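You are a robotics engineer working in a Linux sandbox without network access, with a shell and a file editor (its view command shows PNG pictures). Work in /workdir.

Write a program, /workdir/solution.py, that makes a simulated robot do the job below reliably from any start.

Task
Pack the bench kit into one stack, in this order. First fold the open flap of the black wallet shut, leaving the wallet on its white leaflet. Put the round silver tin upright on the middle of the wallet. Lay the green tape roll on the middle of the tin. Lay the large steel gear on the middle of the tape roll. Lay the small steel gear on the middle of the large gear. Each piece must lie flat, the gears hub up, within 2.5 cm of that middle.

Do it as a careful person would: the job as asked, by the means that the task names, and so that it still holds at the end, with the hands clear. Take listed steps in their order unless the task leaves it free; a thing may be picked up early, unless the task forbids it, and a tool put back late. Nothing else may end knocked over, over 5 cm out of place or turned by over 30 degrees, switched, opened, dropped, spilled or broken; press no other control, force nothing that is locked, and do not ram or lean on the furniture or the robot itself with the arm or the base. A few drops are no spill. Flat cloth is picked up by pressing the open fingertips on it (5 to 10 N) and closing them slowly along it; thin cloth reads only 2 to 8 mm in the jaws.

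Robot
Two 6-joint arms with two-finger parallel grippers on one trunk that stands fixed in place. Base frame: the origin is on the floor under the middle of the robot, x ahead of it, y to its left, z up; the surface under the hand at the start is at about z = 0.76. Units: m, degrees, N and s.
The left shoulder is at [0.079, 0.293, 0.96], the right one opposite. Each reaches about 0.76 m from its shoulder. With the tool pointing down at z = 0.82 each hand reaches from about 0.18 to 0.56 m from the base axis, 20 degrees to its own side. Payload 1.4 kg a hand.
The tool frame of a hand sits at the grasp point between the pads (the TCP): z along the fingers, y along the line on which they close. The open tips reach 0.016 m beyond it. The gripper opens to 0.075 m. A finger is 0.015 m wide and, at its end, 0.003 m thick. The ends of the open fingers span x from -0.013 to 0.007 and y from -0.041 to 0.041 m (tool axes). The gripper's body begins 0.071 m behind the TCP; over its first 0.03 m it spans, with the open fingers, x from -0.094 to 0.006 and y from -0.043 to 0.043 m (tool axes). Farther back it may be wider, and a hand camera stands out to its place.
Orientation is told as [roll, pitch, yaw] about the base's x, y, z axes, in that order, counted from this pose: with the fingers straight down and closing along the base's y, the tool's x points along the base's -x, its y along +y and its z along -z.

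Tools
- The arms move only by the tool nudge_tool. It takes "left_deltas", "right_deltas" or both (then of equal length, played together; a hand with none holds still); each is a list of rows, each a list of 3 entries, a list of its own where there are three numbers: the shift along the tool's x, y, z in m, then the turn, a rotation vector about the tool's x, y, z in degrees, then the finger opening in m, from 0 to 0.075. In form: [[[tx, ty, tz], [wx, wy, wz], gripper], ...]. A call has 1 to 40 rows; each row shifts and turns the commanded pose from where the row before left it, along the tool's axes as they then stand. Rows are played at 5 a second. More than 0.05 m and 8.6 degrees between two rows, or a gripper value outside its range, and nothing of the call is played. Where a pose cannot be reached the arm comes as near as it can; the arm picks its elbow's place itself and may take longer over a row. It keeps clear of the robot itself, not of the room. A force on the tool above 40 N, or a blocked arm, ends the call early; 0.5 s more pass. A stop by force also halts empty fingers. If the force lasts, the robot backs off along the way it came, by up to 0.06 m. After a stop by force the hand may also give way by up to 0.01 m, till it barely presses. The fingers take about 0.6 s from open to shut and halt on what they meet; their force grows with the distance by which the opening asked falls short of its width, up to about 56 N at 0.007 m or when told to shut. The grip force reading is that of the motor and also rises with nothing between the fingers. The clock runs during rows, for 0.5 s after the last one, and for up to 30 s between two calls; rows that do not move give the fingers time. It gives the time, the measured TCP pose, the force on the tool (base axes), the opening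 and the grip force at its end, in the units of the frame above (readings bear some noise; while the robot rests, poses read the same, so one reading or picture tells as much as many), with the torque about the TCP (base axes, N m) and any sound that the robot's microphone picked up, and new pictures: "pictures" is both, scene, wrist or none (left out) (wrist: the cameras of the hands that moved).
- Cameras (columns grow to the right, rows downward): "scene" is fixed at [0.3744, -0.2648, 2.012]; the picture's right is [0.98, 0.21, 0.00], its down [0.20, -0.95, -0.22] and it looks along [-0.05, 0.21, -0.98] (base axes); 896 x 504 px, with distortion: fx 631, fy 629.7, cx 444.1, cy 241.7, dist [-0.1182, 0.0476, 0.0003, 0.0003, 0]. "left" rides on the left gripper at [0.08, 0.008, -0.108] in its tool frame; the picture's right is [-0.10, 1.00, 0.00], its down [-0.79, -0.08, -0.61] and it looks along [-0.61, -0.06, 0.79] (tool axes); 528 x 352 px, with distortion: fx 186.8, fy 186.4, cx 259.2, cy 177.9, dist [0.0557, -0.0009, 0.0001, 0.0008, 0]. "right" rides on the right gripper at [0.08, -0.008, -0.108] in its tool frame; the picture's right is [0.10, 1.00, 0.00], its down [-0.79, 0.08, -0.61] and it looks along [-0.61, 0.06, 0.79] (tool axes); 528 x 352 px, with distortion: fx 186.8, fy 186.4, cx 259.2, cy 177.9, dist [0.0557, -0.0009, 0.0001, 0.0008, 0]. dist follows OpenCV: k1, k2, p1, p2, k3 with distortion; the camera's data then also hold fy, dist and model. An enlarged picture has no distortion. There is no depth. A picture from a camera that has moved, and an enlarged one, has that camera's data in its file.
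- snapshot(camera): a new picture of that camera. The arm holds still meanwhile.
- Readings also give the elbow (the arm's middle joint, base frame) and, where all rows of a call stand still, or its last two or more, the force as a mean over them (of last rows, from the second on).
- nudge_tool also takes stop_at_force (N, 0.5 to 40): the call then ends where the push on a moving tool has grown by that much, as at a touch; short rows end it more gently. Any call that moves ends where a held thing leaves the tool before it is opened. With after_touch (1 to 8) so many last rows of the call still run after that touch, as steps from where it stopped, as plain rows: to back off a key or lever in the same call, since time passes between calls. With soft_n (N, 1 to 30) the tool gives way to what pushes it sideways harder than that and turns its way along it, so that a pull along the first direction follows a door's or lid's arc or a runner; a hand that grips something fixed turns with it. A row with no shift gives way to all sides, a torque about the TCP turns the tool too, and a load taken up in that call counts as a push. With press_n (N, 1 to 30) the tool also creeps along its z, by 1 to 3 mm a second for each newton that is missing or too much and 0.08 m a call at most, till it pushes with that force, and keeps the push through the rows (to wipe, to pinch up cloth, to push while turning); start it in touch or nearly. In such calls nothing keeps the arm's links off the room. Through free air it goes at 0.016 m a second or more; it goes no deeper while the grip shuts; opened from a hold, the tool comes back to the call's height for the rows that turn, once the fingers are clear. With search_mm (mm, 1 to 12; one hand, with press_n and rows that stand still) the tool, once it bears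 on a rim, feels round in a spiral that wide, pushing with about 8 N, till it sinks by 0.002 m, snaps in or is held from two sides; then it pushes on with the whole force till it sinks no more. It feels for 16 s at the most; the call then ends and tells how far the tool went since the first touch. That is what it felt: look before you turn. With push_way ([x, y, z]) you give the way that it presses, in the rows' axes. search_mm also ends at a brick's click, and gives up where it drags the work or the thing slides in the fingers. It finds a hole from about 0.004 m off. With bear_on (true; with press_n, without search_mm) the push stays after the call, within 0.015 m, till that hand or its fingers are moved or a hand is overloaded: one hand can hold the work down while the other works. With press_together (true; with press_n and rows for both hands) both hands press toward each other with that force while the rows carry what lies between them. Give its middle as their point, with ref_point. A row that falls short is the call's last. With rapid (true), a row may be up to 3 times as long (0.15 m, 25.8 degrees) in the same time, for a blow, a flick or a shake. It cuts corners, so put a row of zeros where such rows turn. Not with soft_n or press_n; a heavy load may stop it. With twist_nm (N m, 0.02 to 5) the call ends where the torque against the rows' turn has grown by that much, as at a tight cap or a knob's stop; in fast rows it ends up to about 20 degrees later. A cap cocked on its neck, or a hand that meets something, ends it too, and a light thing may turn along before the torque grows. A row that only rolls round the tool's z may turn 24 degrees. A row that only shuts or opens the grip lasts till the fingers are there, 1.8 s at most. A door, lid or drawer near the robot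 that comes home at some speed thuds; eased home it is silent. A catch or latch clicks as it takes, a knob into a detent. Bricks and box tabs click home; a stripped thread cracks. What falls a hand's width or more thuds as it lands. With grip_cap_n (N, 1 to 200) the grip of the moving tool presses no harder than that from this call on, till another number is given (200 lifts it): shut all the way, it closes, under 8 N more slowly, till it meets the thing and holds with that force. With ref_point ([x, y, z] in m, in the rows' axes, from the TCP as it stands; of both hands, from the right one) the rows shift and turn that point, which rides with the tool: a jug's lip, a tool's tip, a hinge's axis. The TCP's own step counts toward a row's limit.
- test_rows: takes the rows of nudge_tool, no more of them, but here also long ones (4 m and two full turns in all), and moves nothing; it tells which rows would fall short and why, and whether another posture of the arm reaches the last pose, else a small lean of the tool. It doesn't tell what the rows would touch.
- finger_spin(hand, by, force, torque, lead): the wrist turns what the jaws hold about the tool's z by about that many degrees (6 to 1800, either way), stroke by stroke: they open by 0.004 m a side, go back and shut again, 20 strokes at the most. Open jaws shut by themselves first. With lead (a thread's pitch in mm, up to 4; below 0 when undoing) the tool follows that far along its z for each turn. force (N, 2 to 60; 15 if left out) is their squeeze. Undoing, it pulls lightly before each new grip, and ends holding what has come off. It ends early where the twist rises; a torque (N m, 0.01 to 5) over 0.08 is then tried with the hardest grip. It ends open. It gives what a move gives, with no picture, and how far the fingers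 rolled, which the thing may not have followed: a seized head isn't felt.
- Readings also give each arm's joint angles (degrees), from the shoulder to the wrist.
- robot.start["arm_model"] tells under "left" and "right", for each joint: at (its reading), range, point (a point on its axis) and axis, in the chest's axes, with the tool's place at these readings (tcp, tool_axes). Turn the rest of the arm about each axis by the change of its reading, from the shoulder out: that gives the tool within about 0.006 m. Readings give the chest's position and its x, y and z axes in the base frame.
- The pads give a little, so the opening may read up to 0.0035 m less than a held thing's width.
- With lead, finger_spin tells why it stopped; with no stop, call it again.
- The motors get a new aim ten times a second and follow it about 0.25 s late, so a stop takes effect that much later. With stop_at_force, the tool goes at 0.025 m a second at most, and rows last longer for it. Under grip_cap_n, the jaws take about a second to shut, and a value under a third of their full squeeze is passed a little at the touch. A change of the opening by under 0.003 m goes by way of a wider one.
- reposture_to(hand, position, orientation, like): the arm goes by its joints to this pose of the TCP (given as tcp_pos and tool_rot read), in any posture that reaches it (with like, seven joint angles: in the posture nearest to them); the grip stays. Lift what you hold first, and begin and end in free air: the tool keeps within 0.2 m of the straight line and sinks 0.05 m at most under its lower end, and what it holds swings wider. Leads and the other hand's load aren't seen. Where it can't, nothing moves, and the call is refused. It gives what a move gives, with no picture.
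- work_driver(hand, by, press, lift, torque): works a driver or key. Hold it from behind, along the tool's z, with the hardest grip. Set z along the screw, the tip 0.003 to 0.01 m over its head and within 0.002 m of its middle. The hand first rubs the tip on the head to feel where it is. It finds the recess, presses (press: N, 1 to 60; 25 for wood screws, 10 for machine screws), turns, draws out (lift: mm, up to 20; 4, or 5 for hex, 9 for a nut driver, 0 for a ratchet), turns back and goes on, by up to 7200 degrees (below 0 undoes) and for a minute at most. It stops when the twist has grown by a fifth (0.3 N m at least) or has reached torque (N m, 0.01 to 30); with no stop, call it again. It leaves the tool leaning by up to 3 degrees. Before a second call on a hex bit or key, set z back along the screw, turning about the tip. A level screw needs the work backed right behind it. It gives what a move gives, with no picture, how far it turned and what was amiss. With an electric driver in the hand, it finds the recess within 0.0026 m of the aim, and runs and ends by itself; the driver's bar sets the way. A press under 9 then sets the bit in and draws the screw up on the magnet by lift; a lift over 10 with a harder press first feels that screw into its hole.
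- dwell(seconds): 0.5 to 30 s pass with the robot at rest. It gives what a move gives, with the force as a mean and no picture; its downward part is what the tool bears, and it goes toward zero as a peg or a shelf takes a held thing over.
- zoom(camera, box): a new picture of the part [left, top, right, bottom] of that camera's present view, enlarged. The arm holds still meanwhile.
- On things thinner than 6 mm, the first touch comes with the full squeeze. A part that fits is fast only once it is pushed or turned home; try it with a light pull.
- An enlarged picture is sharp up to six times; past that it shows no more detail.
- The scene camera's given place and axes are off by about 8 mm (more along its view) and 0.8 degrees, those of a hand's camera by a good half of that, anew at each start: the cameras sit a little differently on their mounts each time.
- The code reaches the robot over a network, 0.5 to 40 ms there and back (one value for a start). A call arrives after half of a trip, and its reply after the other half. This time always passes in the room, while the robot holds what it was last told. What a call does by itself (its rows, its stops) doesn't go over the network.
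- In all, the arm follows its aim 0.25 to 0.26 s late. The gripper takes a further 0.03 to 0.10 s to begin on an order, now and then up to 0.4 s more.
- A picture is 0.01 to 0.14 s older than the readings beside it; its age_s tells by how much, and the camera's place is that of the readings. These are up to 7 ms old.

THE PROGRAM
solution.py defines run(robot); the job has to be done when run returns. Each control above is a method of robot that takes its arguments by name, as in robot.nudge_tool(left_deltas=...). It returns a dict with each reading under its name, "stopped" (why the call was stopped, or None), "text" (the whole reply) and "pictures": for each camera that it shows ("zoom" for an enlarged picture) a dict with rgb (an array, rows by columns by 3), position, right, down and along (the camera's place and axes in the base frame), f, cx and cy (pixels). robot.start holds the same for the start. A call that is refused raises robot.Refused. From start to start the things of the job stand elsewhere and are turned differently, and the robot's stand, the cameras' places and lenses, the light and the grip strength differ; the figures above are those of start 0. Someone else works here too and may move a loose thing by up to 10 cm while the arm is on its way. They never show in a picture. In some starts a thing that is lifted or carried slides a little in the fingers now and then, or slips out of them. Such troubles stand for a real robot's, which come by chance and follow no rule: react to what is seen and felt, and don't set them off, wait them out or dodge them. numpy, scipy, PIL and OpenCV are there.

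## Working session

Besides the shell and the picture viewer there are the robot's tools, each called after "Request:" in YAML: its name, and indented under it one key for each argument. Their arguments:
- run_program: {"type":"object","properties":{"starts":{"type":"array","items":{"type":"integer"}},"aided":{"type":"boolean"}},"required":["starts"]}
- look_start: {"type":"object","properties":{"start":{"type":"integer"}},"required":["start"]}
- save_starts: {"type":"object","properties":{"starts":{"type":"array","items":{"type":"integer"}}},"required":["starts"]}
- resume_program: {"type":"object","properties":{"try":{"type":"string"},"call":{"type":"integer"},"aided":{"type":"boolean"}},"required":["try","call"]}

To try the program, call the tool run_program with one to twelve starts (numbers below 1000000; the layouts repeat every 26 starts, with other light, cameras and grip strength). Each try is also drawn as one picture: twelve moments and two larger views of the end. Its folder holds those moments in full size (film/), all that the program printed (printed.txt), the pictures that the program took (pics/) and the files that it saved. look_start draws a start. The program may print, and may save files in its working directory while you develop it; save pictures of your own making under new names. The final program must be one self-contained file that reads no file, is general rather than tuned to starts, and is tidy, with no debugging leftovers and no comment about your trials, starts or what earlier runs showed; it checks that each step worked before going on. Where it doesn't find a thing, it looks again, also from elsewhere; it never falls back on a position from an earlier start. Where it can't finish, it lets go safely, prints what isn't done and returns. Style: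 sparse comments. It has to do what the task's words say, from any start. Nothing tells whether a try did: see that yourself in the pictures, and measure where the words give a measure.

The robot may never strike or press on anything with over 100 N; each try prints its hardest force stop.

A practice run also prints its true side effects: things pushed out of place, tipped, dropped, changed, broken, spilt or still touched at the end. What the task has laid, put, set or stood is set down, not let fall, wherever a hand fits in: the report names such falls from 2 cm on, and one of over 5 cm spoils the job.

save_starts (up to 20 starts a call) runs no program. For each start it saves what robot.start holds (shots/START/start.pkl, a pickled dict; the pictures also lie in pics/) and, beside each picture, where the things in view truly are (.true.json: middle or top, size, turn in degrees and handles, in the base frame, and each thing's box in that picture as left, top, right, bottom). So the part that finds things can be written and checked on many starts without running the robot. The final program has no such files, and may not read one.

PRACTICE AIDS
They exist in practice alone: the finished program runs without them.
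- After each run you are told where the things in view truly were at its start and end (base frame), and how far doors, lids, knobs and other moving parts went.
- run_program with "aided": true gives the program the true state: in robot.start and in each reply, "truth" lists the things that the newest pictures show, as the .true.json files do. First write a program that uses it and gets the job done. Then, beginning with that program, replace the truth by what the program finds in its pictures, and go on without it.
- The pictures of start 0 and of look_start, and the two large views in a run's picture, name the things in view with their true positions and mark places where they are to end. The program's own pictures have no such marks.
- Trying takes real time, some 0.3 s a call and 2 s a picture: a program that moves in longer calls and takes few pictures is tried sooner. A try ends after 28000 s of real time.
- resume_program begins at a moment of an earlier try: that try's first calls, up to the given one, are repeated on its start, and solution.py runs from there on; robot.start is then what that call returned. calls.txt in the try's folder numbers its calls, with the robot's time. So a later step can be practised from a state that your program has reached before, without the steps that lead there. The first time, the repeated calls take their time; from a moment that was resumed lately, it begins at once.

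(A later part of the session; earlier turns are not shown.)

```bash
cd /workdir && cat task.py
```

```text
from eyes import *

STEEP = 112
CORNER = np.array([0.0065, 0, 0.0155])
TIP_GAP = {TIN: 0.008, TAPE: 0.004, LARGE: 0.0012, SMALL: 0.0012}


def around(angle):
    return [angle - 7, angle, angle + 7]


def grip_pose(piece, foot, heading, tilt):
    """The hand's pose for holding a piece that stands at foot."""
    axes = tool_axes(heading, tilt)
    pos = foot - axes @ [-0.002, 0, 0.008 if piece.teeth else 0.002]
    return Pose([*pos[:2], foot[2] + TIP_GAP[piece] - (axes @ CORNER)[2]], axes)


def forward_of(pose):
    return unit(np.cross(pose.axes[:, 1], UP))


def lookout(grip):
    """Where the hand's camera has a good view of what is to be gripped."""
    return moved(grip, 0.075 * UP - 0.02 * forward_of(grip))


def plan_grip(arms, piece, foot, seat, ground, failed):
    """The arm, heading and tilts for taking a piece from its foot to a seat without tipping it, or None."""
    plans = []
    for arm, tilt in product(arms, range(6, 49, 3)):
        farthest = seat + arm.drift + 0.01 * unit((seat - arm.chain.points[0]) * [1, 1, 0])
        ends = {extra: grip_pose(piece, farthest, arm.heading(seat), tilt + extra) for extra in (0, 2, 4, 6, 9)}
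        rooms = {extra: arm.chain.margin(end, moved(end, 0.02 * UP)) for extra, end in ends.items()}
        for turned in range(-60, 61, 15) if max(rooms.values()) > 3 else ():
            heading = arm.heading(foot) + turned
            start = grip_pose(piece, foot, heading, tilt)
            near = arm.chain.margin(*(moved(start, arm.drift + up * UP) for up in (0, 0.04)))
            if near > 3:
                cloud = [start.apply(HULL), arm.chain.forearm(start)]
                cloud += [cloud[0] - 0.035 * forward_of(start)] * (piece is TIN)
                outward = turned * arm.outward < 0
                cost = (ground.risk(np.vstack(cloud)) + np.interp(tilt, [6, 24, 39, 48], [3.6, 0, 3, 8])
                        + abs(turned) * (0.3 if outward else 0.1)
                        + 3 * sum(other is arm and abs(way - heading) < 10 for other, way in failed))
                plans += [(cost + 3 * extra + np.interp(min(near, far), [3, 12, 24], [18, 4, 0]), arm, heading, tilt, extra)
                          for extra, far in rooms.items() if far > 3]
    blocked = set()
    for _, arm, heading, tilt, extra in sorted(plans, key=lambda plan: plan[0]):
        if (arm, heading, tilt) not in blocked:
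            grip = grip_pose(piece, foot + arm.drift - [0.012, 0, 0.003], heading, tilt)
            back = forward_of(grip) * (-0.035 if piece is TIN else 0)
            if arm.reaches(arm.drawn_in(lookout(grip)), arm.drawn_in(moved(grip, back)), arm.drawn_in(grip)):
                return arm, heading, tilt, tilt + extra
            log("   blocked", arm.side, heading - arm.heading(foot), tilt)  #D
            blocked |= {(arm, heading, more) for more in range(tilt, 49)}
    return None


def free_spot(arms, piece, places, ground):
    """A bare spot between known places on the bench that both hands reach well."""
    patch = box_points([-1, -1, 0], [1, 1, 0], 0.25) * (piece.radius + 0.025)
    spots = [np.r_[(a + t * (b - a))[:2], TABLE] for a, b in product(places, repeat=2) for t in (0, 0.25, 0.5)]
    return min(spots, key=lambda spot: ground.risk(spot + patch)
               + 300 * sum(abs(np.linalg.norm((spot - arm.chain.points[0])[:2]) - 0.45) for arm in arms))


class Folding:
    """Shuts the wallet: one hand pins its base while a finger of the other swings the flap over.

    A steep flap pushes an unpinned wallet along, so a hand on its own takes it the rest of the way in a pinch.
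    """

    def __init__(self, eyes):
        self.eyes, self.arms = eyes, eyes.arms
        self.home, self.restored = None, 0

    def run(self):
        angles, pressed, trouble = WIDE_OPEN, False, "it did not stay shut"
        for _ in range(11):
            try:
                wallet = self.eyes.find_wallet(angles)
                arm = min(self.arms, key=lambda arm: np.linalg.norm(wallet.pos - arm.chain.points[0]))
                sight = self.eyes.inspect_wallet(arm, angles)
                if sight.angle > 55:
                    self.home, angles, pressed = self.home or wallet, ANY_ANGLE, False
                    self.home = tamper(self.home)  #D
                    self.fold(arm, sight)
                elif sight.angle > (10 if pressed else 4):
                    self.press(arm, sight)
                    pressed = True
                elif not self.restore(arm, sight):
                    return
            except Failed as error:
                fail(error)  #D
                trouble = error
                for arm in self.arms:
                    arm.back_off()
        raise Failed(f"folding the wallet did not work: {trouble}")

    def fold(self, first, sight):
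        wallet, angle = self.eyes.wallet, sight.angle
        hinge = Pose([*sight.pose.pos[:2], wallet.pos[2]], wallet.axes)
        ground = Ground(self.eyes.scene, wallet.pos, wallet.pos)
        for x, radius in ((-0.08, 0.075), (-0.04, 0.075), (0, 0.055), (-0.055 * np.cos(np.radians(angle)), 0.05)):
            ground.clear(wallet.apply(np.array([x, 0, 0])), radius)
        ground.plan.origin += (hinge.pos - wallet.pos)[:2]
        pinch = angle < STEEP + 15 and plan_pinch(first, hinge, angle, ground)
        if pinch:
            log("PINCH", pinch.info)  #D
            self.turn_over(pinch, self.come_near(pinch, sight, None, ground))
            return
        stroke, hold, until = plan_fold(self.arms, hinge, angle, ground)
        log(stroke.info, hold and hold.info, until)  #D
        other, last = stroke.arm.other, 25
        if hold:
            stroke.arm.park()
            self.pin(other, (sight if first is other else self.eyes.inspect_wallet(other, around(angle))).at(hold))
        else:
            other.park()
            if angle > STEEP + 7 and plan_pinch(first, hinge, STEEP + 5, ground):
                last = STEEP
        self.swing(stroke, self.come_near(stroke, sight, hold, ground), last, hold and until)

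    def come_near(self, plan, sight, hold, ground):
        """Sight the wallet anew in the posture of the work, because the arm's errors change with it."""
        arm, angle = plan.arm, sight.angle
        arm.opening = OPEN
        arm.travel(viewpoint(arm, sight.at(plan.entry(angle)[0]), sight.pose, angle, hold, ground))
        sight = self.eyes.see_wallet(arm, sight.pose, around(angle), 0.045)
        if sight.score < 0.55:
            raise Failed("the flap is not where it was seen")
        return sight

    def pin(self, arm, pose, opening=0.0):
        arm.opening = opening
        arm.travel(moved(pose, 0.04 * UP))
        if not arm.lower(pose.pos, 0.015):
            raise Failed("the hand did not meet the wallet")
        arm.press(0.002)
        log("pinned", (arm.pose.pos - pose.pos) * 1e3, arm.force)  #D

    def swing(self, stroke, sight, last, pinned_until):
        arm = stroke.arm
        outside, under = (sight.at(pose) for pose in stroke.entry(sight.angle))
        arm.move(moved(outside, 0.04 * UP), moved(outside, 0.012 * UP))
        arm.lower(outside.pos)
        peek(self.eyes, self.eyes.wallet.pos, "outside")  #D
        for t in (0.3, 0.6, 0.85, 1):
            arm.follow(moved(outside, t * (under.pos - outside.pos)))
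        log("under", (arm.pose.pos - under.pos) * 1e3, arm.force)  #D
        peek(self.eyes, self.eyes.wallet.pos, "under")  #D
        for angle in np.linspace(sight.angle, last, 2 + int((sight.angle - last) / 7.5)):
            if pinned_until and angle < pinned_until:
                peek(self.eyes, self.eyes.wallet.pos, "leave")  #D
                arm.other.withdraw()
                pinned_until = None
            arm.follow(sight.at(stroke.at(angle, np.interp(angle, [35, 70], [0.01, 0]))))
        arm.shift(0.03 * UP + 0.02 * sight.pose.axes[:, 0], free=False)
        arm.back_off()

    def turn_over(self, pinch, sight):
        arm = pinch.arm
        outside, astride = (sight.at(pose) for pose in pinch.entry(sight.angle))
        arm.move(arm.drawn_in(moved(outside, 0.03 * UP)), outside)
        arm.follow(astride)
        peek(self.eyes, self.eyes.wallet.pos, "astride")  #D
        try:
            arm.grip(0, grip_cap_n=10)
            log("pinched", arm.width * 1e3, (arm.pose.pos - astride.pos) * 1e3)  #D
            if arm.width < 0.003:
                raise Failed("the fingers missed the flap")
            for angle in np.linspace(sight.angle, pinch.until, 8)[1:]:
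                arm.follow(sight.at(pinch.at(angle)))
                peek(self.eyes, self.eyes.wallet.pos, "turn")  #D
        finally:
            arm.grip(0.045)
            arm.shift(-0.05 * arm.axes[:, 2], free=False)

    def press(self, arm, sight):
        """Ease the half-shut flap home with the fingertips."""
        spots = [sight.pose.apply(flap_frame(a).apply(np.array([0.075, 0, THICK]))) for a in np.linspace(sight.angle, 0, 7)]
        axes = sight.skew.T @ arm.upright([spots[-1], spots[0] + 0.04 * UP])
        poses = [Pose(spot - 0.016 * axes[:, 2], axes) for spot in spots]
        arm.opening = 0.0
        arm.travel(moved(poses[0], 0.03 * UP))
        for pose in poses[:-1]:
            arm.follow(moved(pose, 0.006 * UP))
        arm.lower(poses[-1].pos, 0.015)
        log("pressed", (arm.pose.pos - poses[-1].pos) * 1e3, arm.force)  #D
        arm.shift(0.04 * UP)

    def strayed(self):
        """The shift and the turn that would take the wallet back to where it lay before the folding."""
        wallet, home = self.eyes.wallet, self.home or self.eyes.wallet
        return home.apply(MIDDLE) - wallet.apply(MIDDLE), turn_of(home.axes @ wallet.axes.T)

    def restore(self, arm, sight):
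        """Slide the shut wallet and its leaflet back if the folding has dragged them; False if it has not."""
        back, spin = self.strayed()
        log("dragged", back * 1e3, np.degrees(spin[2]))  #D
        if np.linalg.norm(back) < 0.028 and abs(spin[2]) < 0.3 or self.restored == 2:
            return False
        self.restored += 1
        middle = sight.pose.apply(MIDDLE)
        axes = turn(-spin / 2) @ sight.skew.T @ arm.upright([middle, middle + back, middle + 0.05 * UP])
        self.pin(arm, Pose(middle - 0.016 * axes[:, 2], axes), 0.04)
        peek(self.eyes, self.eyes.wallet.pos, "restore")  #D
        arm.move(Pose(arm.pose.pos + back - 0.006 * UP, turn(spin) @ arm.axes), step=0.004, free=False)
        peek(self.eyes, self.eyes.wallet.pos, "restored")  #D
        arm.shift(0.04 * UP)
        return True


class Carry:
    """Takes one piece to its seat on the stack or, if no hand reaches both, to where the other can take it."""

    def __init__(self, eyes, piece, foot, seat, failed):
        ground = Ground(eyes.scene, eyes.wallet.pos, foot)
        ground.clear(foot, piece.radius + 0.012)
        plan = plan_grip(eyes.arms, piece, foot, seat, ground, failed)
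        nearest = min(eyes.arms, key=lambda arm: np.linalg.norm(seat - arm.chain.points[0]))
        self.relay = plan is None or plan[0] is not nearest and plan[3] > plan[2]
        if self.relay:
            seat = free_spot(eyes.arms, piece, [seat, *eyes.places.values()], ground)
            log("RELAY", seat)  #D
            plan = plan_grip(eyes.arms, piece, foot, seat, ground, failed)
            if plan is None or np.linalg.norm(seat - foot) < 0.03:
                raise Failed(f"no hand reaches both the {piece.name} and the stack")
        self.arm, self.heading, self.tilt, self.end_tilt = plan
        failed.append((self.arm, self.heading))
        log("PLAN", piece.name, self.arm.side, self.heading - self.arm.heading(foot), self.tilt, self.end_tilt)  #D
        self.eyes, self.piece, self.foot, self.seat = eyes, piece, foot + self.arm.drift, seat + self.arm.drift
        self.held = self.taken = None

    def run(self):
        try:
            self.pick()
            if self.relay:
                self.hand_over()
            else:
                self.place()
        except Failed:
            if self.taken:
                self.set_down(self.taken)
            raise
        finally:
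            if self.taken:
                self.release()

    def hand_over(self):
        arm, taken = self.arm, self.taken
        spin = turn(np.radians(arm.heading(self.seat) - self.heading) * UP)
        self.set_down(Pose([*self.seat[:2], taken.pos[2]], spin @ taken.axes))
        self.eyes.places[self.piece] = self.seat - arm.drift

    def grip_for(self, sight):
        lean = Pose(sight.pose.pos, turn(righting(UP, sight.pose.axes[:, 2])))
        return sight.command(lean @ grip_pose(self.piece, np.zeros(3), self.heading, self.tilt))

    def spot(self, guess, within):
        seen = self.eyes.see(self.arm, self.piece, guess, within)
        return seen and level_sight(self.arm, seen)

    def pick(self):
        arm, piece = self.arm, self.piece
        grip = grip_pose(piece, self.foot, self.heading, self.tilt)
        back = -forward_of(grip)
        arm.opening = OPEN
        arm.travel(arm.drawn_in(lookout(grip)))
        sight = self.spot(Pose(self.foot), 0.04)
        if not sight:
            raise Failed(f"the {piece.name} is not where it was seen")
        # The tin only just fits the jaws, so they come at it from behind.
        offset = 0.035 * back + 0.006 * UP if piece is TIN else (piece.height + 0.008) * UP
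        ready = moved(self.grip_for(sight), offset)
        arm.move(arm.drawn_in(moved(ready, 0.035 * UP)), ready, step=0.015)
        arm.settle(ready.pos, 0.002, 0.004, 1)
        sight = self.spot(sight.expected(arm), 0.008)
        if not sight:
            raise Failed(f"the {piece.name} has moved")
        grip = self.grip_for(sight)
        if piece is TIN:
            for way in (0.028, 0.018, 0.009, 0):
                arm.settle(grip.pos + way * back, 0.0009, 0.004, 2)
        else:
            arm.opening = min(OPEN, 2 * piece.radius + 0.018)
            arm.settle(np.r_[grip.pos[:2], arm.pose.pos[2]], 0.002, 0.01, 1)
            arm.lower(grip.pos)
        if arm.pose.pos[2] > grip.pos[2] + 0.0065:
            raise Failed(f"the fingers did not get down beside the {piece.name}")
        log("at grip", (arm.pose.pos - grip.pos) * 1e3, arm.force)  #D
        self.taken, self.held = arm.here, arm.pose.inverse() @ sight.expected(arm)
        self.held.pos[1] = 0
        arm.grip(0, grip_cap_n=35)
        log("gripped", arm.width * 1e3)  #D
        if arm.width > 2 * piece.radius + 0.002:
            arm.shift(0.003 * UP, free=False)
        self.check_grip()
        arm.shift(0.035 * UP, step=0.012)

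    def check_grip(self):
        if abs(self.arm.width + 0.0015 - 2 * self.piece.radius) > 0.005:
            raise Failed(f"the {self.piece.name} is not properly in the fingers")

    def look(self, guess, within):
        """Measure the piece in the hand and sight the seat below it, if that shows, in one picture."""
        arm, piece, eyes = self.arm, self.piece, self.eyes
        self.check_grip()
        below = None if piece is TIN else PIECES[PIECES.index(piece) - 1]
        top = Pose(below.height * UP if below else SEAT)
        under, hanging = guess @ top.inverse(), arm.pose @ self.held
        rim = circle(below.radius + within, 0, 0.02)[:, :3] if below else Wallet(0).slabs[0].apply(Wallet.rim[::9, :3])
        points = np.vstack([under.apply(rim), hanging.apply(circle(piece.radius, piece.face, 0.02)[:, :3])])
        view = eyes.hand_view(arm, points, 0.012 if below else 0.02)
        hanging = eyes.see(arm, piece, hanging, 0.006, view)
        if not hanging:
            raise Failed(f"the {piece.name} has slid too far in the fingers")
        self.held = arm.pose.inverse() @ hanging
        view.cover(*map(hanging.apply, piece.hulls))
        if below:
            seen = eyes.see(arm, below, under, within, view)
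            sight = seen and level_sight(arm, seen)
        else:
            sight = eyes.see_wallet(arm, under, [0], within, view)
        if not sight or not below and sight.score < 0.8:
            return None
        sight.pose = sight.pose @ top
        return sight

    def over(self, sight, gap, axes):
        """Where the tool has to be, in that attitude, for the piece to hang that high over its seat."""
        return Pose(sight.pose.pos + gap * UP - sight.skew @ axes @ self.held.pos, axes)

    def approach(self):
        """Carry the piece to where the camera sees the seat past it."""
        arm, wallet = self.arm, self.eyes.wallet
        end = grip_pose(self.piece, self.seat, arm.heading(self.seat), self.end_tilt)
        # The leaflet curls over the hinge, so from that side only the wallet's far end can be sighted.
        curled = self.piece is TIN and wallet.axes[:, 0] @ forward_of(end) < -0.4
        for height in (0.11, 0.13) if curled else (0.05, 0.1):
            arm.carry(arm.drawn_in(moved(end, height * (UP - 0.03 * (self.end_tilt - 27) * forward_of(end)))))
            sight = self.look(Pose(self.seat, wallet.axes), 0.035)
            if sight:
                drift = (sight.pose.pos - self.seat) * [1, 1, 0]
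                arm.drift, self.seat = arm.drift + drift, self.seat + drift
                log("drift", arm.side, arm.drift * 1e3)  #D
                return sight, curled
        raise Failed("the stack is not where it was seen")

    def place(self):
        """Bring the piece to within a hair of its seat; pressing it on would drag the stack."""
        arm, piece, sight, curled = self.arm, self.piece, None, False
        most_aside, most_gap = {TIN: (0.006, 0.0045), SMALL: (0.0035, 0.0027)}.get(piece, (0.005, 0.0035))
        for _ in range(12):
            if not sight:
                sight, curled = self.approach()
            tip = righting((arm.pose @ self.held).axes[:, 2], sight.expected(arm).axes[:, 2])
            dip = piece.radius * max(0, np.linalg.norm(tip) - 0.06)
            miss = self.over(sight, dip, arm.pose.axes).pos - arm.pose.pos
            aside, level, gap = np.hypot(*miss[:2]), np.linalg.norm(tip) < 0.2, -miss[2]
            log("place", _, "miss", miss * 1e3, "tip", np.degrees(tip)[:2])  #D
            if level and gap < most_gap and aside < most_aside:
                return
            if level and most_gap < gap < 0.026 and aside < 0.007:
                seated = arm.pose.pos + miss
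                for height in (0.008, 0.002) if gap > 0.012 else (0.002,):
                    arm.nudge(seated + height * UP)
                most_gap = min(most_gap + 0.0012, 0.009)
            else:
                self.line_up(sight, tip)
            fresh = self.look(sight.expected(arm), 0.008)
            if not curled:
                sight = fresh if fresh and np.linalg.norm(fresh.pose.pos - sight.pose.pos) < 0.01 else None
        raise Failed(f"the {piece.name} could not be lined up with the stack")

    def line_up(self, sight, tip):
        """Hang the piece a little over its seat, as level as the reach allows."""
        arm = self.arm
        for pitch in sorted(np.linspace(-0.16, 0.16, 17), key=abs):
            axes = turn(tip) @ arm.pose.axes @ turn([0, pitch, 0])
            pose = self.over(sight, 0.017, axes)
            if arm.chain.margin(pose) > 3 and self.over(sight, 0, axes).apply(BODY)[:, 2].min() > TABLE + 0.025:
                break
        else:
            raise Failed(f"the {self.piece.name} cannot be laid level from this grip")
        rise = pose.pos[2] - arm.pose.pos[2]
        between = moved(arm.here, rise * UP) if rise > 0 else moved(pose, -rise / 2 * UP)
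        arm.move(between, pose, step=0.01)

    def set_down(self, pose):
        """Stand the piece, if it is still held, where the hand in that pose has it on the bench."""
        arm = self.arm
        arm.grip(0)
        if arm.width > 0.006 and np.linalg.norm(arm.pose.pos - pose.pos) > 0.01:
            arm.move(arm.drawn_in(moved(arm.here, 0.03 * UP)))
            arm.carry(moved(pose, 0.04 * UP))
            arm.lower(pose.pos, 0.008)

    def release(self):
        arm, back = self.arm, -forward_of(self.arm.pose)
        if arm.width < 0.006:
            arm.back_off()
            return
        arm.grip(max(2 * self.piece.radius, arm.width) + 0.012)
        first = moved(arm.here, 0.006 * UP + 0.03 * back if self.piece is TIN else 0.02 * UP)
        arm.move(first, step=0.006, free=False)
        arm.move(arm.drawn_in(moved(first, 0.035 * UP + 0.02 * back)))


class Job:
    def __init__(self, robot):
        self.arms = [Arm(robot, "left"), Arm(robot, "right")]
        self.arms[1].other, self.arms[0].other = self.arms
        self.eyes = Eyes(robot, self.arms)
        self.folding, self.done = Folding(self.eyes), 0

    def run(self):
        self.eyes.park()
        for arm in self.arms:
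            self.eyes.calibrate(arm)
        self.folding.run()
        self.done = 1
        self.stack()

    def stack(self):
        begun, trouble, tried = 0, "it did not stay in place", {piece: [] for piece in PIECES}
        for _ in range(14):
            try:
                laid, seat, stray = self.eyes.count_stacked(begun)
                self.done = 1 + laid
                if laid == len(PIECES):
                    return
                piece, begun = PIECES[laid], max(begun, laid + 1)
                foot = self.eyes.find(piece) if stray is None else stray
                Carry(self.eyes, piece, foot, seat, tried[piece]).run()
            except Failed as error:
                fail(error)  #D
                trouble = error
                for arm in self.arms:
                    arm.back_off()
        raise Failed(trouble)


def run(robot):
    job = Job(robot)
    try:
        job.run()
        print("The wallet is shut and all four pieces are stacked on it.")
        slid = np.linalg.norm(job.folding.strayed()[0])
        if slid > 0.045:
            print(f"Not done: keeping the wallet in its place on the leaflet (it has slid {100 * slid:.0f} cm).")
    except Failed as error:
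        steps = ["folding the wallet"] + [f"stacking the {piece.name}" for piece in PIECES]
        print(f"Not done: {', '.join(steps[job.done:])} ({error}).")
        for arm in job.arms:
            with suppress(Failed):
                arm.back_off()
                arm.park()
```

```bash
cd /workdir && cat eyes.py arm.py
```

```text
from fold import *
from srch import *
from dbg import *  #D

ANY_ANGLE, WIDE_OPEN = range(0, 176, 8), range(96, 176, 8)
SCENE_SPREAD = [0.02, 0.02, 0.001, 0.001, 0.001, 0.2, 0.2]
HAND_SPREAD = [0.04, 0.04, 0.03, 0.08, 0.08, 0.1, 0.2]
AGAIN_SPREAD = [0.003, 0.003, 0.0015, 0.008, 0.008, 0.02, 0.2]
SURE = {TIN: 0.76, TAPE: 0.7, LARGE: 0.36, SMALL: 0.36}
GOOD = {TIN: 0.74, TAPE: 0.78, LARGE: 0.58, SMALL: 0.6}
STACKED = {TIN: 0.6, TAPE: 0.7, LARGE: 0.5, SMALL: 0.645}
SEAT = MIDDLE - [0.004, 0, 0]
OFF_CENTRE = {TIN: 0.02, TAPE: 0.018, LARGE: 0.015, SMALL: 0.0075}


class Sight:
    """A thing as one hand saw it, and the turn that corrects that hand's reading of its own attitude."""

    def __init__(self, arm, seen, axes):
        self.skew, self.score = axes @ seen.axes.T, seen.score
        self.pose = Pose(arm.pose.pos + self.skew @ (seen.pos - arm.pose.pos), axes)

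    def expected(self, arm):
        """How the thing should look from where the hand is now."""
        return Pose(arm.pose.pos + self.skew.T @ (self.pose.pos - arm.pose.pos), self.skew.T @ self.pose.axes)

    def command(self, pose):
        return Pose(pose.pos, self.skew.T @ pose.axes)

    def at(self, local):
        return self.command(self.pose @ local)


def level_sight(arm, seen):
    """A sight of something that lies level, unless it leans by more than the hand can be wrong."""
    lean = righting(seen.axes[:, 2], UP)
    return Sight(arm, seen, turn(lean * (np.linalg.norm(lean) < 0.15)) @ seen.axes)


def at_height(point, view, height):
    """The point slid along the line of sight, along which the scene camera tells little."""
    return view.pos + (point - view.pos) * (height - view.pos[2]) / (point[2] - view.pos[2])


def grounded(point, view):
    """The point on the bench, unless it clearly lies higher."""
    return point if point[2] > TABLE + 0.013 else at_height(point, view, TABLE)


class Eyes:
    """Finds the things of the job with the scene camera and the hands' cameras."""

    def __init__(self, robot, arms):
        self.robot, self.arms = robot, arms
        self.scene = self.close_up = self.wallet = None
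        self.places = {}

    def picture(self, camera):
        return View(self.robot.snapshot(camera=camera)["pictures"][camera])

    def zoom(self, camera, view, points, margin):
        """An enlarged picture of the points, with a margin (m) around them."""
        points = np.atleast_2d(points)
        uv, pad = view.project(points), margin / np.maximum(view.pixel(points), 1e-5)[:, None]
        low, high = np.maximum((uv - pad).min(0), 0), np.minimum((uv + pad).max(0), view.size)
        reach = np.clip(((high - low) / view.size).max(), 0.15, 0.99) * view.size / 2
        centre = np.clip((low + high) / 2, reach, view.size - reach - 1)
        box = [int(v) for v in (*(centre - reach), *(centre + reach))]
        near = View(self.robot.zoom(camera=camera, box=box)["pictures"]["zoom"])
        near.tint = view.tint if camera == "scene" else near.tint
        return near

    def hand_view(self, arm, points, margin):
        """An enlarged picture from a hand, with its camera's true place and with the fingers masked."""
        lens = arm.pose @ arm.camera
        arm.lens.pos, arm.lens.axes = lens.pos, lens.axes
        view = self.zoom(arm.side, arm.lens, points, margin)
        camera = arm.pose @ arm.mount @ arm.pose.inverse() @ Pose(view.pos, view.axes)
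        view.pos, view.axes = camera.pos, camera.axes
        view.cover(*(arm.pose.apply(finger_points(side, arm.width, 0.008)) for side in (-1, 1)))
        return view

    def calibrate(self, arm):
        """Find where the fingers truly are in the hand's camera."""
        arm.lens = self.picture(arm.side)
        arm.camera = arm.pose.inverse() @ Pose(arm.lens.pos, arm.lens.axes)
        fingers = locate_fingers(self.hand_view_plain(arm), arm.pose, arm.width)
        log("fingers", arm.side, fingers.score, arm.pose.local(fingers.pos) * 1e3)  #D
        if fingers.score > 0.6:
            arm.mount = fingers.inverse() @ arm.pose

    def hand_view_plain(self, arm):
        return self.zoom(arm.side, arm.lens, arm.pose.pos, 0.056)

    def park(self):
        for arm in sorted(self.arms, key=lambda arm: -arm.pose.pos[2]):
            arm.park()

    def survey(self):
        self.park()
        self.scene = self.picture("scene")
        return self.scene

    def lookouts(self):
        """Views of the bench from the hands, for what the scene camera does not show."""
        for arm, heading in product(self.arms, (-40, -5, 30)):
            heading *= arm.outward
            way = np.array([np.cos(np.radians(heading)), np.sin(np.radians(heading)), 0])
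            spot = np.r_[arm.chain.points[0][:2], TABLE] + 0.44 * way
            axes = tool_axes(heading, 12)
            arm.travel(Pose(spot - 0.255 * axes[:, 2], axes))
            yield spot, self.hand_view(arm, spot, 0.13)
            if heading in (30, -30):
                arm.park()

    def best_wallet(self, view, guesses, angles):
        last = self.wallet
        if last:
            guesses = [guess for guess in guesses
                       if guess.axes[:, 0] @ last.axes[:, 0] > 0.6 and np.linalg.norm(guess.pos - last.pos) < 0.18]
        fits = [fit_wallet(view, guess, angles, 0.016, SCENE_SPREAD, 3) for guess in guesses]
        fits = [pose for pose in fits if pose.score > 0.55 and on_paper(pose, view) > 0.45]
        return max(fits, key=lambda pose: pose.merit + 2 * on_paper(pose, view), default=None)

    def find_wallet(self, angles):
        """The pose of the wallet's hinge on the bench, with the flap's angle."""
        scene = self.survey()
        best = self.wallet and self.best_wallet(scene, [self.wallet], angles)
        if best is None:
            best = (self.best_wallet(scene, wallet_guesses(scene, 3), angles)
                    or self.best_wallet(scene, wallet_guesses(scene, 8), angles))
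        elif best.score < 0.85:
            best = self.best_wallet(scene, [best] + wallet_guesses(scene, 8), angles) or best
        if best is None:
            found = (self.best_wallet(view, wallet_guesses(view, 3), angles) for _, view in self.lookouts())
            best = next(filter(None, found), None)
            scene = self.survey()
        if best is None:
            raise Failed("the wallet was not found")
        ends = best.apply(np.array([[-0.06, 0, 0], [0.06 if max(angles) > 90 else -0.05, 0, 0.03]]))
        self.close_up = self.zoom("scene", scene, ends, 0.085)
        closer = fit_wallet(self.close_up, Pose([*best.pos[:2], TABLE + PIVOT], best.axes), angles, 0.01, SCENE_SPREAD)
        record("scene", self.robot, self.close_up, best, Wallet(closer.angle), closer)  #D
        best = closer if closer.score > 0.6 else best
        level = turn(righting(best.axes[:, 2], UP)) @ best.axes
        self.wallet = Pose([*best.pos[:2], TABLE + PIVOT], level, best.score)
        self.wallet.angle = best.angle
        log("scene wallet", best.score, best.pos, "yaw", np.degrees(np.arctan2(level[1, 0], level[0, 0])), "angle", best.angle)  #D
        return self.wallet

    def see_wallet(self, arm, guess, angles, within, view=None):
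        if view is None:
            slabs = [slab for angle in (angles[0], angles[-1], np.mean(angles)) for slab in Wallet(angle).slabs]
            view = self.hand_view(arm, guess.apply(np.vstack([slab.apply(Wallet.rim[::9, :3]) for slab in slabs])), 0.035)
        seen = fit_wallet(view, guess, angles, within, *((HAND_SPREAD, 60) if within > 0.01 else (AGAIN_SPREAD, 8)))
        record("hand", self.robot, view, guess, Wallet(seen.angle), seen, angles, within)  #D
        sight = Sight(arm, seen, self.wallet.axes)
        sight.angle = seen.angle
        log("wallet", arm.side, seen.score, "off", (seen.pos - guess.pos) * 1e3, "angle", seen.angle, "skew", np.degrees(turn_of(sight.skew)))  #D
        return sight

    def inspect_wallet(self, arm, angles):
        """Take a hand's camera to the wallet and look at all of it."""
        guess = moved(self.wallet, arm.drift)
        middle = guess.apply(MIDDLE * (self.wallet.angle < 100))
        for distance, turned in ((0.17, 0), (0.2, 25)):
            choices = [tool_axes(arm.heading(middle) + turned * arm.outward, tilt) for tilt in range(15, 60, 5)]
            poses = [Pose(middle - distance * axes[:, 2] + 0.01 * UP, axes) for axes in choices]
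            arm.travel(max(poses, key=lambda pose: min(arm.chain.margin(pose), 6)))
            sight = self.see_wallet(arm, guess, angles, 0.05)
            if sight.score > 0.6:
                break
        else:
            raise Failed("the wallet is not where it was seen")
        if sight.score > 0.85 and not 10 < sight.angle < 100:
            arm.drift = (sight.pose.pos - self.wallet.pos) * [1, 1, 0]
            log("drift", arm.side, arm.drift * 1e3)  #D
        return sight

    def find(self, piece):
        """Where a piece stands; the hands have to be out of the way."""
        centres = [np.array([x, y, TABLE]) for x in (0.36, 0.57) for y in np.arange(-0.42, 0.64, 0.21)]
        centres.sort(key=lambda centre: np.linalg.norm(centre - self.wallet.pos * [0.7, 1, 1]))
        doubtful = []
        for centre in [self.places[piece]] + centres if piece in self.places else centres:
            tile = self.zoom("scene", self.scene, centre, 0.185)
            for other in PIECES:
                if other is piece or other not in self.places:
                    for pose in sightings(other, tile, tile.middle(), 0.36):
                        if pose.score > SURE[other]:
                            self.places[other] = grounded(pose.pos, tile)
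                            log("found", other.name, pose.pos, pose.score)  #D
                            if other is piece:
                                return self.places[piece]
                            break
                        doubtful += [pose] * (other is piece)
        doubtful.sort(key=lambda pose: -pose.score)
        closer = ((pose.pos, self.zoom("scene", self.scene, pose.pos, 0.07), 0.04) for pose in doubtful[:4])
        for centre, view, half in chain(closer, ((spot, view, 0.2) for spot, view in self.lookouts())):
            poses = [pose for rise in (0, 0.02) for pose in sightings(piece, view, centre + rise * UP, half + piece.radius)]
            best = max(poses, key=lambda pose: pose.score, default=Pose(centre))
            log("closer", piece.name, best.pos, best.score)  #D
            if best.score > SURE[piece]:
                self.places[piece] = grounded(best.pos, view)
                return self.places[piece]
        raise Failed(f"the {piece.name} was not found")

    def see(self, arm, piece, guess, within, view=None):
        """A piece's pose as the hand's camera shows it, or None; it looks harder if the first fit is poor."""
        if view is None:
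            view = self.hand_view(arm, guess.pos + piece.face / 2 * UP, piece.radius + within + 0.004)
        rough = within > 0.01
        seen = locate(piece, view, guess, within, *((0.08, 0.014, 12) if rough else (0.024, 0.008, 5)))
        if seen.score < GOOD[piece]:
            log("   poor", seen.score)  #D
            wider = locate(piece, view, guess, max(within, 0.016), 0.3, 0.024 if rough else 0.012, 12)
            seen = wider if wider.score > seen.score + 0.04 else seen
        record("piece", self.robot, view, guess, piece, seen, within)  #D
        log("see", piece.name, seen.score, "off", (seen.pos - guess.pos) * 1e3, "lean", np.degrees(righting(UP, seen.axes[:, 2]))[:2])  #D
        return seen if seen.score > GOOD[piece] - (0.03 if rough else 0.1) else None

    def count_stacked(self, most):
        """How many pieces lie properly on the wallet, the seat for the next, and that one's place if it is near."""
        middle = self.find_wallet([0]).apply(MIDDLE)
        view, stray = self.close_up, None
        for count in range(most, 0, -1):
            piece = PIECES[count - 1]
            floor = middle + sum(lower.height for lower in PIECES[:count - 1]) * UP
            top = locate(piece, view, Pose(floor), 0.035, 0.02, 0.008)
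            record("stack", self.robot, view, Pose(floor), piece, top)  #D
            foot = at_height(top.pos, view, floor[2])
            log("stacked?", piece.name, top.score, (foot - middle) * 1e3)  #D
            if top.score < STACKED[piece]:
                stray = None
                continue
            view.cover(*map(top.apply, piece.hulls))
            under = middle
            if count > 1:
                below = PIECES[count - 2]
                under = locate(below, view, Pose(floor - below.height * UP), 0.03, 0.02, 0.008)
                log("      on", below.name, under.score, (foot - at_height(under.pos, view, floor[2] - below.height)) * 1e3)  #D
                under = at_height(under.pos, view, floor[2] - below.height)
            if np.hypot(*(foot - under)[:2]) < OFF_CENTRE[piece]:
                return count, foot + piece.height * UP, stray
            stray = foot
        return 0, self.wallet.apply(SEAT), stray
from vis import *

DOWN = np.diag([-1.0, 1.0, -1.0])
OPEN = 0.075
CLEAR = TABLE + 0.235
PARK = np.radians([-70, 5, 92, 62, 90, 0])
STICK = np.radians([0.2, 0, 0.34, 0.2, 0.22, 0.18])
CREEP = 0.1


class Failed(Exception):
    """A step did not work out."""


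def tool_axes(heading, tilt, spin=0.0):
    """Fingers pointing down, leaned by tilt toward the heading, then spun about themselves (degrees)."""
    return Rotation.from_euler("ZYZ", [heading, -tilt, spin], degrees=True).as_matrix() @ DOWN


def moved(pose, by):
    return Pose(pose.pos + by, pose.axes)


def cross(a, b):
    return np.array([a[1] * b[2] - a[2] * b[1], a[2] * b[0] - a[0] * b[2], a[0] * b[1] - a[1] * b[0]])


def angle_about(axis, a, b):
    return np.arctan2(axis @ cross(a, b), a @ b - (a @ axis) * (b @ axis))


def finger_points(side, width, step=0.004):
    points = []
    for z in np.arange(0.016, -0.067, -step):
        thick = np.interp(z, [-0.054, -0.014, 0.016], [0.026, 0.006, 0.0025])
        back = np.interp(z, [-0.052, -0.039, -0.012, 0.016], [-0.095, -0.06, -0.03, -0.004])
        for x in np.linspace(0.0065, back, 2 + int((0.0065 - back) / (2 * step))):
            points += [[x, side * (width / 2 + t), z] for t in (0, thick)]
    return np.array(points)


def box_points(low, high, step=0.025):
    grid = [np.linspace(a, b, 2 + int((b - a) / step)) for a, b in zip(low, high)]
    return np.stack(np.meshgrid(*grid), -1).reshape(-1, 3)


BODY = np.vstack([box_points([-0.095, -0.043, -0.086], [0.006, 0.043, -0.066]),
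                  box_points([-0.074, -0.029, -0.21], [-0.016, 0.029, -0.1], 0.03),
                  box_points([-0.01, 0, -0.125], [0.06, 0, -0.125])[::4],
                  box_points([0.071, -0.022, -0.138], [0.101, 0.022, -0.108], 0.05)])


def hand_points(width):
    return np.vstack([finger_points(-1, width, 0.008), finger_points(1, width, 0.008), BODY])
< truncated lines 301-338 >
...cuff, wrist = (frames[i].apply(self.points[i]) for i in (2, 3, 4))
        line = np.vstack([np.linspace(elbow, cuff, 14), np.linspace(cuff, wrist, 5)]) - 0.03 * UP
        return np.vstack([line + side * frames[0].axes @ self.axes[1] for side in (-0.03, 0, 0.03)])

    def solve(self, pose):
        """Joint angles for a pose, and the room left there (degrees to a limit, or mm of reach)."""
        foot, shoulder, elbow, cuff, wrist, _ = self.points
        swivel, pitch, _, _, yaw, roll = self.axes
        goal = pose.apply(self.tool.local(wrist)) - foot
        first = angle_about(swivel, wrist - foot, goal)
        back = turn(-first * swivel)
        rest = back @ pose.axes @ self.tool.axes.T
        total = angle_about(pitch, cross(pitch, roll), cross(pitch, rest @ roll))
        rest = turn(-total * pitch) @ rest
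        fifth = angle_about(yaw, roll, rest @ roll)
        sixth = angle_about(roll, yaw, turn(-fifth * yaw) @ rest @ yaw)
        span = back @ goal + foot + turn(total * pitch) @ (cuff - wrist) - shoulder
        upper, lower = elbow - shoulder, cuff - elbow
        a, b, c = (np.sqrt(v @ v) for v in (upper, lower, span))
        bend = angle_about(pitch, upper, lower)
        third = np.sign(bend) * np.arccos(np.clip((c * c - a * a - b * b) / (2 * a * b), -1, 0.998)) - bend
        second = angle_about(pitch, upper + turn(third * pitch) @ lower, span)
        q = self.zero + [first, second, third, total - second - third, fifth, sixth]
        q = (q + np.pi) % (2 * np.pi) - np.pi
        return q, min(np.degrees(np.minimum(q - self.low, self.high - q).min()), 700 * (a + b - c))

    def margin(self, *poses):
        return min(self.solve(pose)[1] for pose in poses)

    def sticking(self, q):
        """How far each joint's aim has to lead before it slips; for the shoulder that grows with the reach."""
        wrist = self.forward(q).apply(self.tool.local(self.points[4]))
        return STICK + [0, 0.035 * np.hypot(*(wrist - self.points[1])[:2]), 0, 0, 0, 0]


class Arm:
    def __init__(self, robot, side):
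        self.robot, self.side, self.outward = robot, side, 1 if side == "left" else -1
        self.chain = Chain(robot.start, side)
        self.read(robot.start)
        self.aim, self.bias, self.axes, self.opening = self.q.copy(), np.zeros(3), self.pose.axes, OPEN
        self.mount, self.camera, self.lens = Pose([0, 0, 0]), None, None
        self.drift, self.other = np.zeros(3), None

    def read(self, reply):
        side = self.side
        axes = Rotation.from_euler("xyz", reply[side + "_tool_rot"], degrees=True).as_matrix() @ DOWN
        self.pose = Pose(reply[side + "_tcp_pos"], axes)
        self.q = self.chain.solve(self.pose)[0]
        self.width, self.joints = reply[side + "_gripper_width"], reply[side + "_joint angles"]
        self.force = np.array(reply[side + "_force"])  #D

    @property
    def here(self):
        """The tool's measured place, with the attitude that it was last given."""
        return Pose(self.pose.pos, self.axes)

    def heading(self, point):
        way = point - self.chain.points[0]
        return np.degrees(np.arctan2(way[1], way[0]))

    def rows(self, path):
        poses = [self.chain.forward(q) for q in (self.aim, *path)]
        steps = [a.inverse() @ b for a, b in zip(poses, poses[1:])]
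        rows = [[step.pos.tolist(), np.degrees(turn_of(step.axes)).tolist(), float(self.opening)] for step in steps]
        return {self.side + "_deltas": rows}

    def play(self, path, **options):
        """Send one row for each set of joint angles."""
        path = np.clip(path, self.chain.low + 0.02, self.chain.high - 0.02)
        for first in range(0, len(path), 40):
            part = path[first:first + 40]
            try:
                reply = self.robot.nudge_tool(**self.rows(part), **options)
            except self.robot.Refused as error:
                raise Failed(f"the {self.side} arm refused a move: {error}") from error
            self.read(reply)
            self.aim = part[-1]
            odd = [l for l in reply["text"].splitlines() if not l.startswith(("left_", "right_", "time", "chest", "stops so far")) and "allow a turn" not in l]  #D
            if odd: print("         TEXT", *odd)  #D
            behind_aim = np.linalg.norm(self.chain.forward(self.aim).pos - self.pose.pos)
            if reply["stopped"] or "out of reach" in reply["text"] or behind_aim > 0.05:
                print("STOP", reply["time"], self.width)  #D
                self.other.read(reply)
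                for arm in (self, self.other):
                    arm.reset(arm.q)
                raise Failed(f"the {self.side} arm did not get through ({reply['stopped'] or 'held back'})")

    def reset(self, q):
        """Give a pose outright, since a stop leaves the robot's own aim unknown for both arms."""
        pose = self.chain.forward(q)
        angles = Rotation.from_matrix(pose.axes @ DOWN).as_euler("xyz", degrees=True)
        self.aim, self.axes, self.bias = q.copy(), pose.axes, np.zeros(3)
        with suppress(self.robot.Refused):
            self.read(self.robot.reposture_to(hand=self.side, position=pose.pos.tolist(),
                                              orientation=angles.tolist(), like=list(self.joints)))

    def reaches(self, *poses):
        """Whether the arm can travel to the first pose and on through the others without meeting the robot."""
        goals = [self.chain.solve(pose)[0] for pose in poses]
        with suppress(self.robot.Refused):
            return "fall short" not in self.robot.test_rows(**self.rows(self.way_to(goals[0]) + goals[1:]))["text"]
        return True

    def between(self, goals, step=0.04):
        """Joint angles in short enough steps from the present aim through the goals."""
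        path, q = [], self.aim
        for goal in goals:
            poses = [self.chain.forward(q + (goal - q) * t) for t in np.linspace(0, 1, 5)]
            moves = [a.inverse() @ b for a, b in zip(poses, poses[1:])]
            size = max(max(np.linalg.norm(m.pos) / step, np.linalg.norm(turn_of(m.axes)) / 0.13) for m in moves)
            count = max(1, int(np.ceil(4 * size)))
            path += [q + (goal - q) * (i + 1) / count for i in range(count)]
            q = goal
        return path

    def move(self, *poses, step=0.02, free=True, firm=False):
        """Straight lines through the poses, with the aim ahead by what the joints' friction takes up.

        What a free move misses by is made up for in the following ones. In a firm move, a joint
        that already trails by more than its friction explains keeps that lead.
        """
        path, last, before = [], self.pose, self.q
        offset = self.chain.solve(moved(last, self.bias))[0] - before
        most = self.chain.sticking(before) + 0.02 * firm
        lead = np.clip(self.aim - before - offset, -most, most)
        kept = lead * firm
        for pose in poses:
            spin = turn_of(pose.axes @ last.axes.T)
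            count = int(np.ceil(max(np.linalg.norm(pose.pos - last.pos) / step, np.linalg.norm(spin) / 0.1, 1)))
            for t in np.arange(1, count + 1) / count:
                stop = Pose(last.pos + t * (pose.pos - last.pos), turn(t * spin) @ last.axes)
                q, room = self.chain.solve(stop)
                if room < -4:
                    raise Failed(f"out of the {self.side} arm's reach")
                most = self.chain.sticking(q)
                ahead = np.clip(lead + (1 / CREEP - 1) * (q - before), np.minimum(-most, kept), np.maximum(most, kept))
                if abs(ahead - lead)[1] > 0.006:
                    path.append(before + offset + ahead)
                offset = self.chain.solve(moved(stop, self.bias))[0] - q
                path.append(q + offset + ahead)
                before, lead = q, ahead
            last = pose
        self.play(self.between(path))
        self.axes = self.axes if firm else last.axes
        if free:
            self.bias = np.clip(self.bias + 0.35 * np.clip(last.pos - self.pose.pos, -0.006, 0.006), -0.008, 0.008)
        print("         nudge" if firm else "         move", np.round((self.pose.pos - last.pos) * 1e3, 1), np.round(self.bias * 1e3, 1), "" if free else "c", "lag", np.round(np.degrees(self.aim - self.q)[:4], 2), "lead", np.round(np.degrees(lead)[:4], 2), "room %.0f" % room)  #D

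    def shift(self, by, **options):
        self.move(moved(self.here, by), **options)

    def nudge(self, pos, free=True):
        """A short, slow correction that leaves the attitude as it is."""
        self.move(Pose(pos, self.pose.axes), step=0.0045, free=free, firm=True)

    def settle(self, pos, level=0.001, height=0.002, tries=3):
        """Go to a place, correcting until the soft joints have brought the tool there."""
        for _ in range(tries):
            miss = pos - self.pose.pos
            if np.hypot(*miss[:2]) < level and abs(miss[2]) < height:
                break
            self.nudge(pos)

    def follow(self, pose):
        """One short, slow step that may push something light."""
        self.move(pose, step=0.007, free=False)
        if np.linalg.norm(pose.pos - self.pose.pos) > 0.016:
            raise Failed(f"something is in the way of the {self.side} hand")

    def lower(self, pos, beyond=0.0):
        """Sink to a place and that far beyond it; True if something stalls the tool on the way."""
        short = 0.0
        trace = []  #D
        for _ in range(20):
            height = self.pose.pos[2]
            gap = height - pos[2]
            if gap + beyond < 0.0015:
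                break
            sink = min(gap - 0.008, 0.02) if gap > 0.013 else min(gap + beyond, max(gap, 0.005))
            if short > 0.003:
                sink = min(sink, 0.004)
                self.press(sink)
            else:
                self.nudge(np.r_[pos[:2], height - sink], free=gap > 0.013)
            sunk = height - self.pose.pos[2]
            short = max(short + sink - sunk, 0) if sunk < 0.7 * sink else 0.0
            trace.append("%.1f(%.1f)" % ((self.pose.pos[2] - pos[2]) * 1e3, (sink - sunk) * 1e3))  #D
            if short > 0.009 and sunk < 0.4 * sink:
                print("      stall", *trace, np.round((self.pose.pos - pos)[:2] * 1e3, 1))  #D
                return True
        print("      lower", *trace, np.round((self.pose.pos - pos)[:2] * 1e3, 1))  #D
        return False

    def press(self, depth):
        """Take up the joints' friction and sink the aim in the way that makes a blocked tool push straight down."""
        height = self.chain.forward(self.aim).pos[2]
        slope = np.array([self.chain.forward(self.aim + 1e-4 * e).pos[2] - height for e in np.eye(6)]) / 1e-4
        most = self.chain.sticking(self.q) * (np.abs(slope) > 0.05)
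        slack = -np.sign(slope) * most - np.clip(self.aim - self.q, -most, most)
        self.play([self.aim + slack - depth * slope / (slope @ slope)])

    def grip(self, opening, **options):
        self.opening = float(np.clip(opening, 0, OPEN))
        self.play([self.aim] * 2, **options)

    def drawn_in(self, pose):
        """The pose, moved toward or away from the shoulder as far as the reach demands."""
        inward = unit((self.chain.points[0] - pose.pos) * [1, 1, 0])
        poses = [moved(pose, back * inward) for back in (0, 0.01, 0.02, 0.04, 0.07, 0.1, -0.03, -0.06)]
        return max(poses, key=lambda p: min(self.chain.margin(p), 4))

    def raised(self, q):
        """The joint angles with the shoulder drawn back until the whole hand is clear of the bench's things."""
        while self.chain.forward(q).apply(HULL)[:, 2].min() < CLEAR and q[1] > self.chain.low[1] + 0.1:
            q = q - [0, 0.02, 0, 0, 0, 0]
        return q

    def back_off(self):
        """Lift the fingers off whatever they touch and draw them back along themselves."""
        if self.pose.pos[2] < TABLE + 0.14:
            lifted = self.drawn_in(moved(self.here, 0.025 * UP))
            with suppress(Failed):
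                self.move(lifted, self.drawn_in(moved(lifted, -0.06 * lifted.axes[:, 2])), free=False)

    def way_to(self, q):
        """Rise, cross high above the bench, drawn in if the way round is long, and sink to joint angles."""
        wide = abs(q[0] - self.aim[0]) > 0.7
        stops = [self.raised(self.aim), *(np.r_[a[0], PARK[1:]] for a in (self.aim, q) if wide), self.raised(q)]
        way = [self.raised(a + t * (b - a)) for a, b in zip(stops, stops[1:])
               for t in np.linspace(0, 1, 2 + int(np.abs(b - a).max() / 0.4))[1:]]
        return [stops[0], *way, q]

    def swing(self, q):
        self.play(self.between(self.way_to(q)))
        self.axes = self.chain.forward(q).axes

    @property
    def parked(self):
        return np.abs(self.aim - PARK).max() < 0.01

    def park(self):
        if not self.parked:
            self.swing(PARK)

    def withdraw(self):
        """Park, first swinging away from the other arm while rising."""
        lifted = self.drawn_in(moved(self.here, 0.025 * UP))
        self.move(lifted, free=False)
        self.play(self.between([self.raised(self.aim - [0.3, 0, 0, 0, 0, 0])]))
        self.park()

    def travel(self, pose):
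        """Go to a pose from anywhere; the way down is made in short steps, to notice a touch."""
        if self.chain.margin(pose) < 0:
            raise Failed(f"out of the {self.side} arm's reach")
        if self.parked:
            self.reset(PARK)
        above = self.chain.solve(self.drawn_in(moved(pose, 0.05 * UP)))[0]
        high = self.raised(above)
        self.swing(high)
        count = max(0, 1 + int((self.pose.pos[2] - pose.pos[2] - 0.05) / 0.04))
        for stop in [self.chain.forward(q) for q in np.linspace(high, above, count + 1)[1:]] + [pose]:
            self.move(stop)
            if np.linalg.norm(stop.pos - self.pose.pos) > 0.015:
                self.move(stop, step=0.007, free=False)
            if np.linalg.norm(stop.pos - self.pose.pos) > 0.02:
                raise Failed(f"something is in the way of the {self.side} arm")

    def carry(self, pose):
        """Round the shoulder to a pose, all the way at its height or the present one, whichever is greater."""
        height = max(pose.pos[2], self.pose.pos[2])
        ends = [self.drawn_in(Pose([*p.pos[:2], height], p.axes)) for p in (self.here, pose)]
        first, last = (self.chain.solve(end)[0] for end in ends)
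        count = 2 + int(np.linalg.norm(ends[1].pos - ends[0].pos) / 0.08)
        way = [self.chain.forward(q) for q in np.linspace(first, last, count)]
        self.move(*(Pose([*p.pos[:2], height], p.axes) for p in way), pose)

    def upright(self, points):
        """The least leaning attitude in which the tool comfortably reaches all points."""
        choices = [tool_axes(self.heading(points[0]), tilt) for tilt in range(15, 58, 3)]
        return max(choices, key=lambda axes: min(self.chain.margin(*(Pose(p, axes) for p in points)), 20))
```

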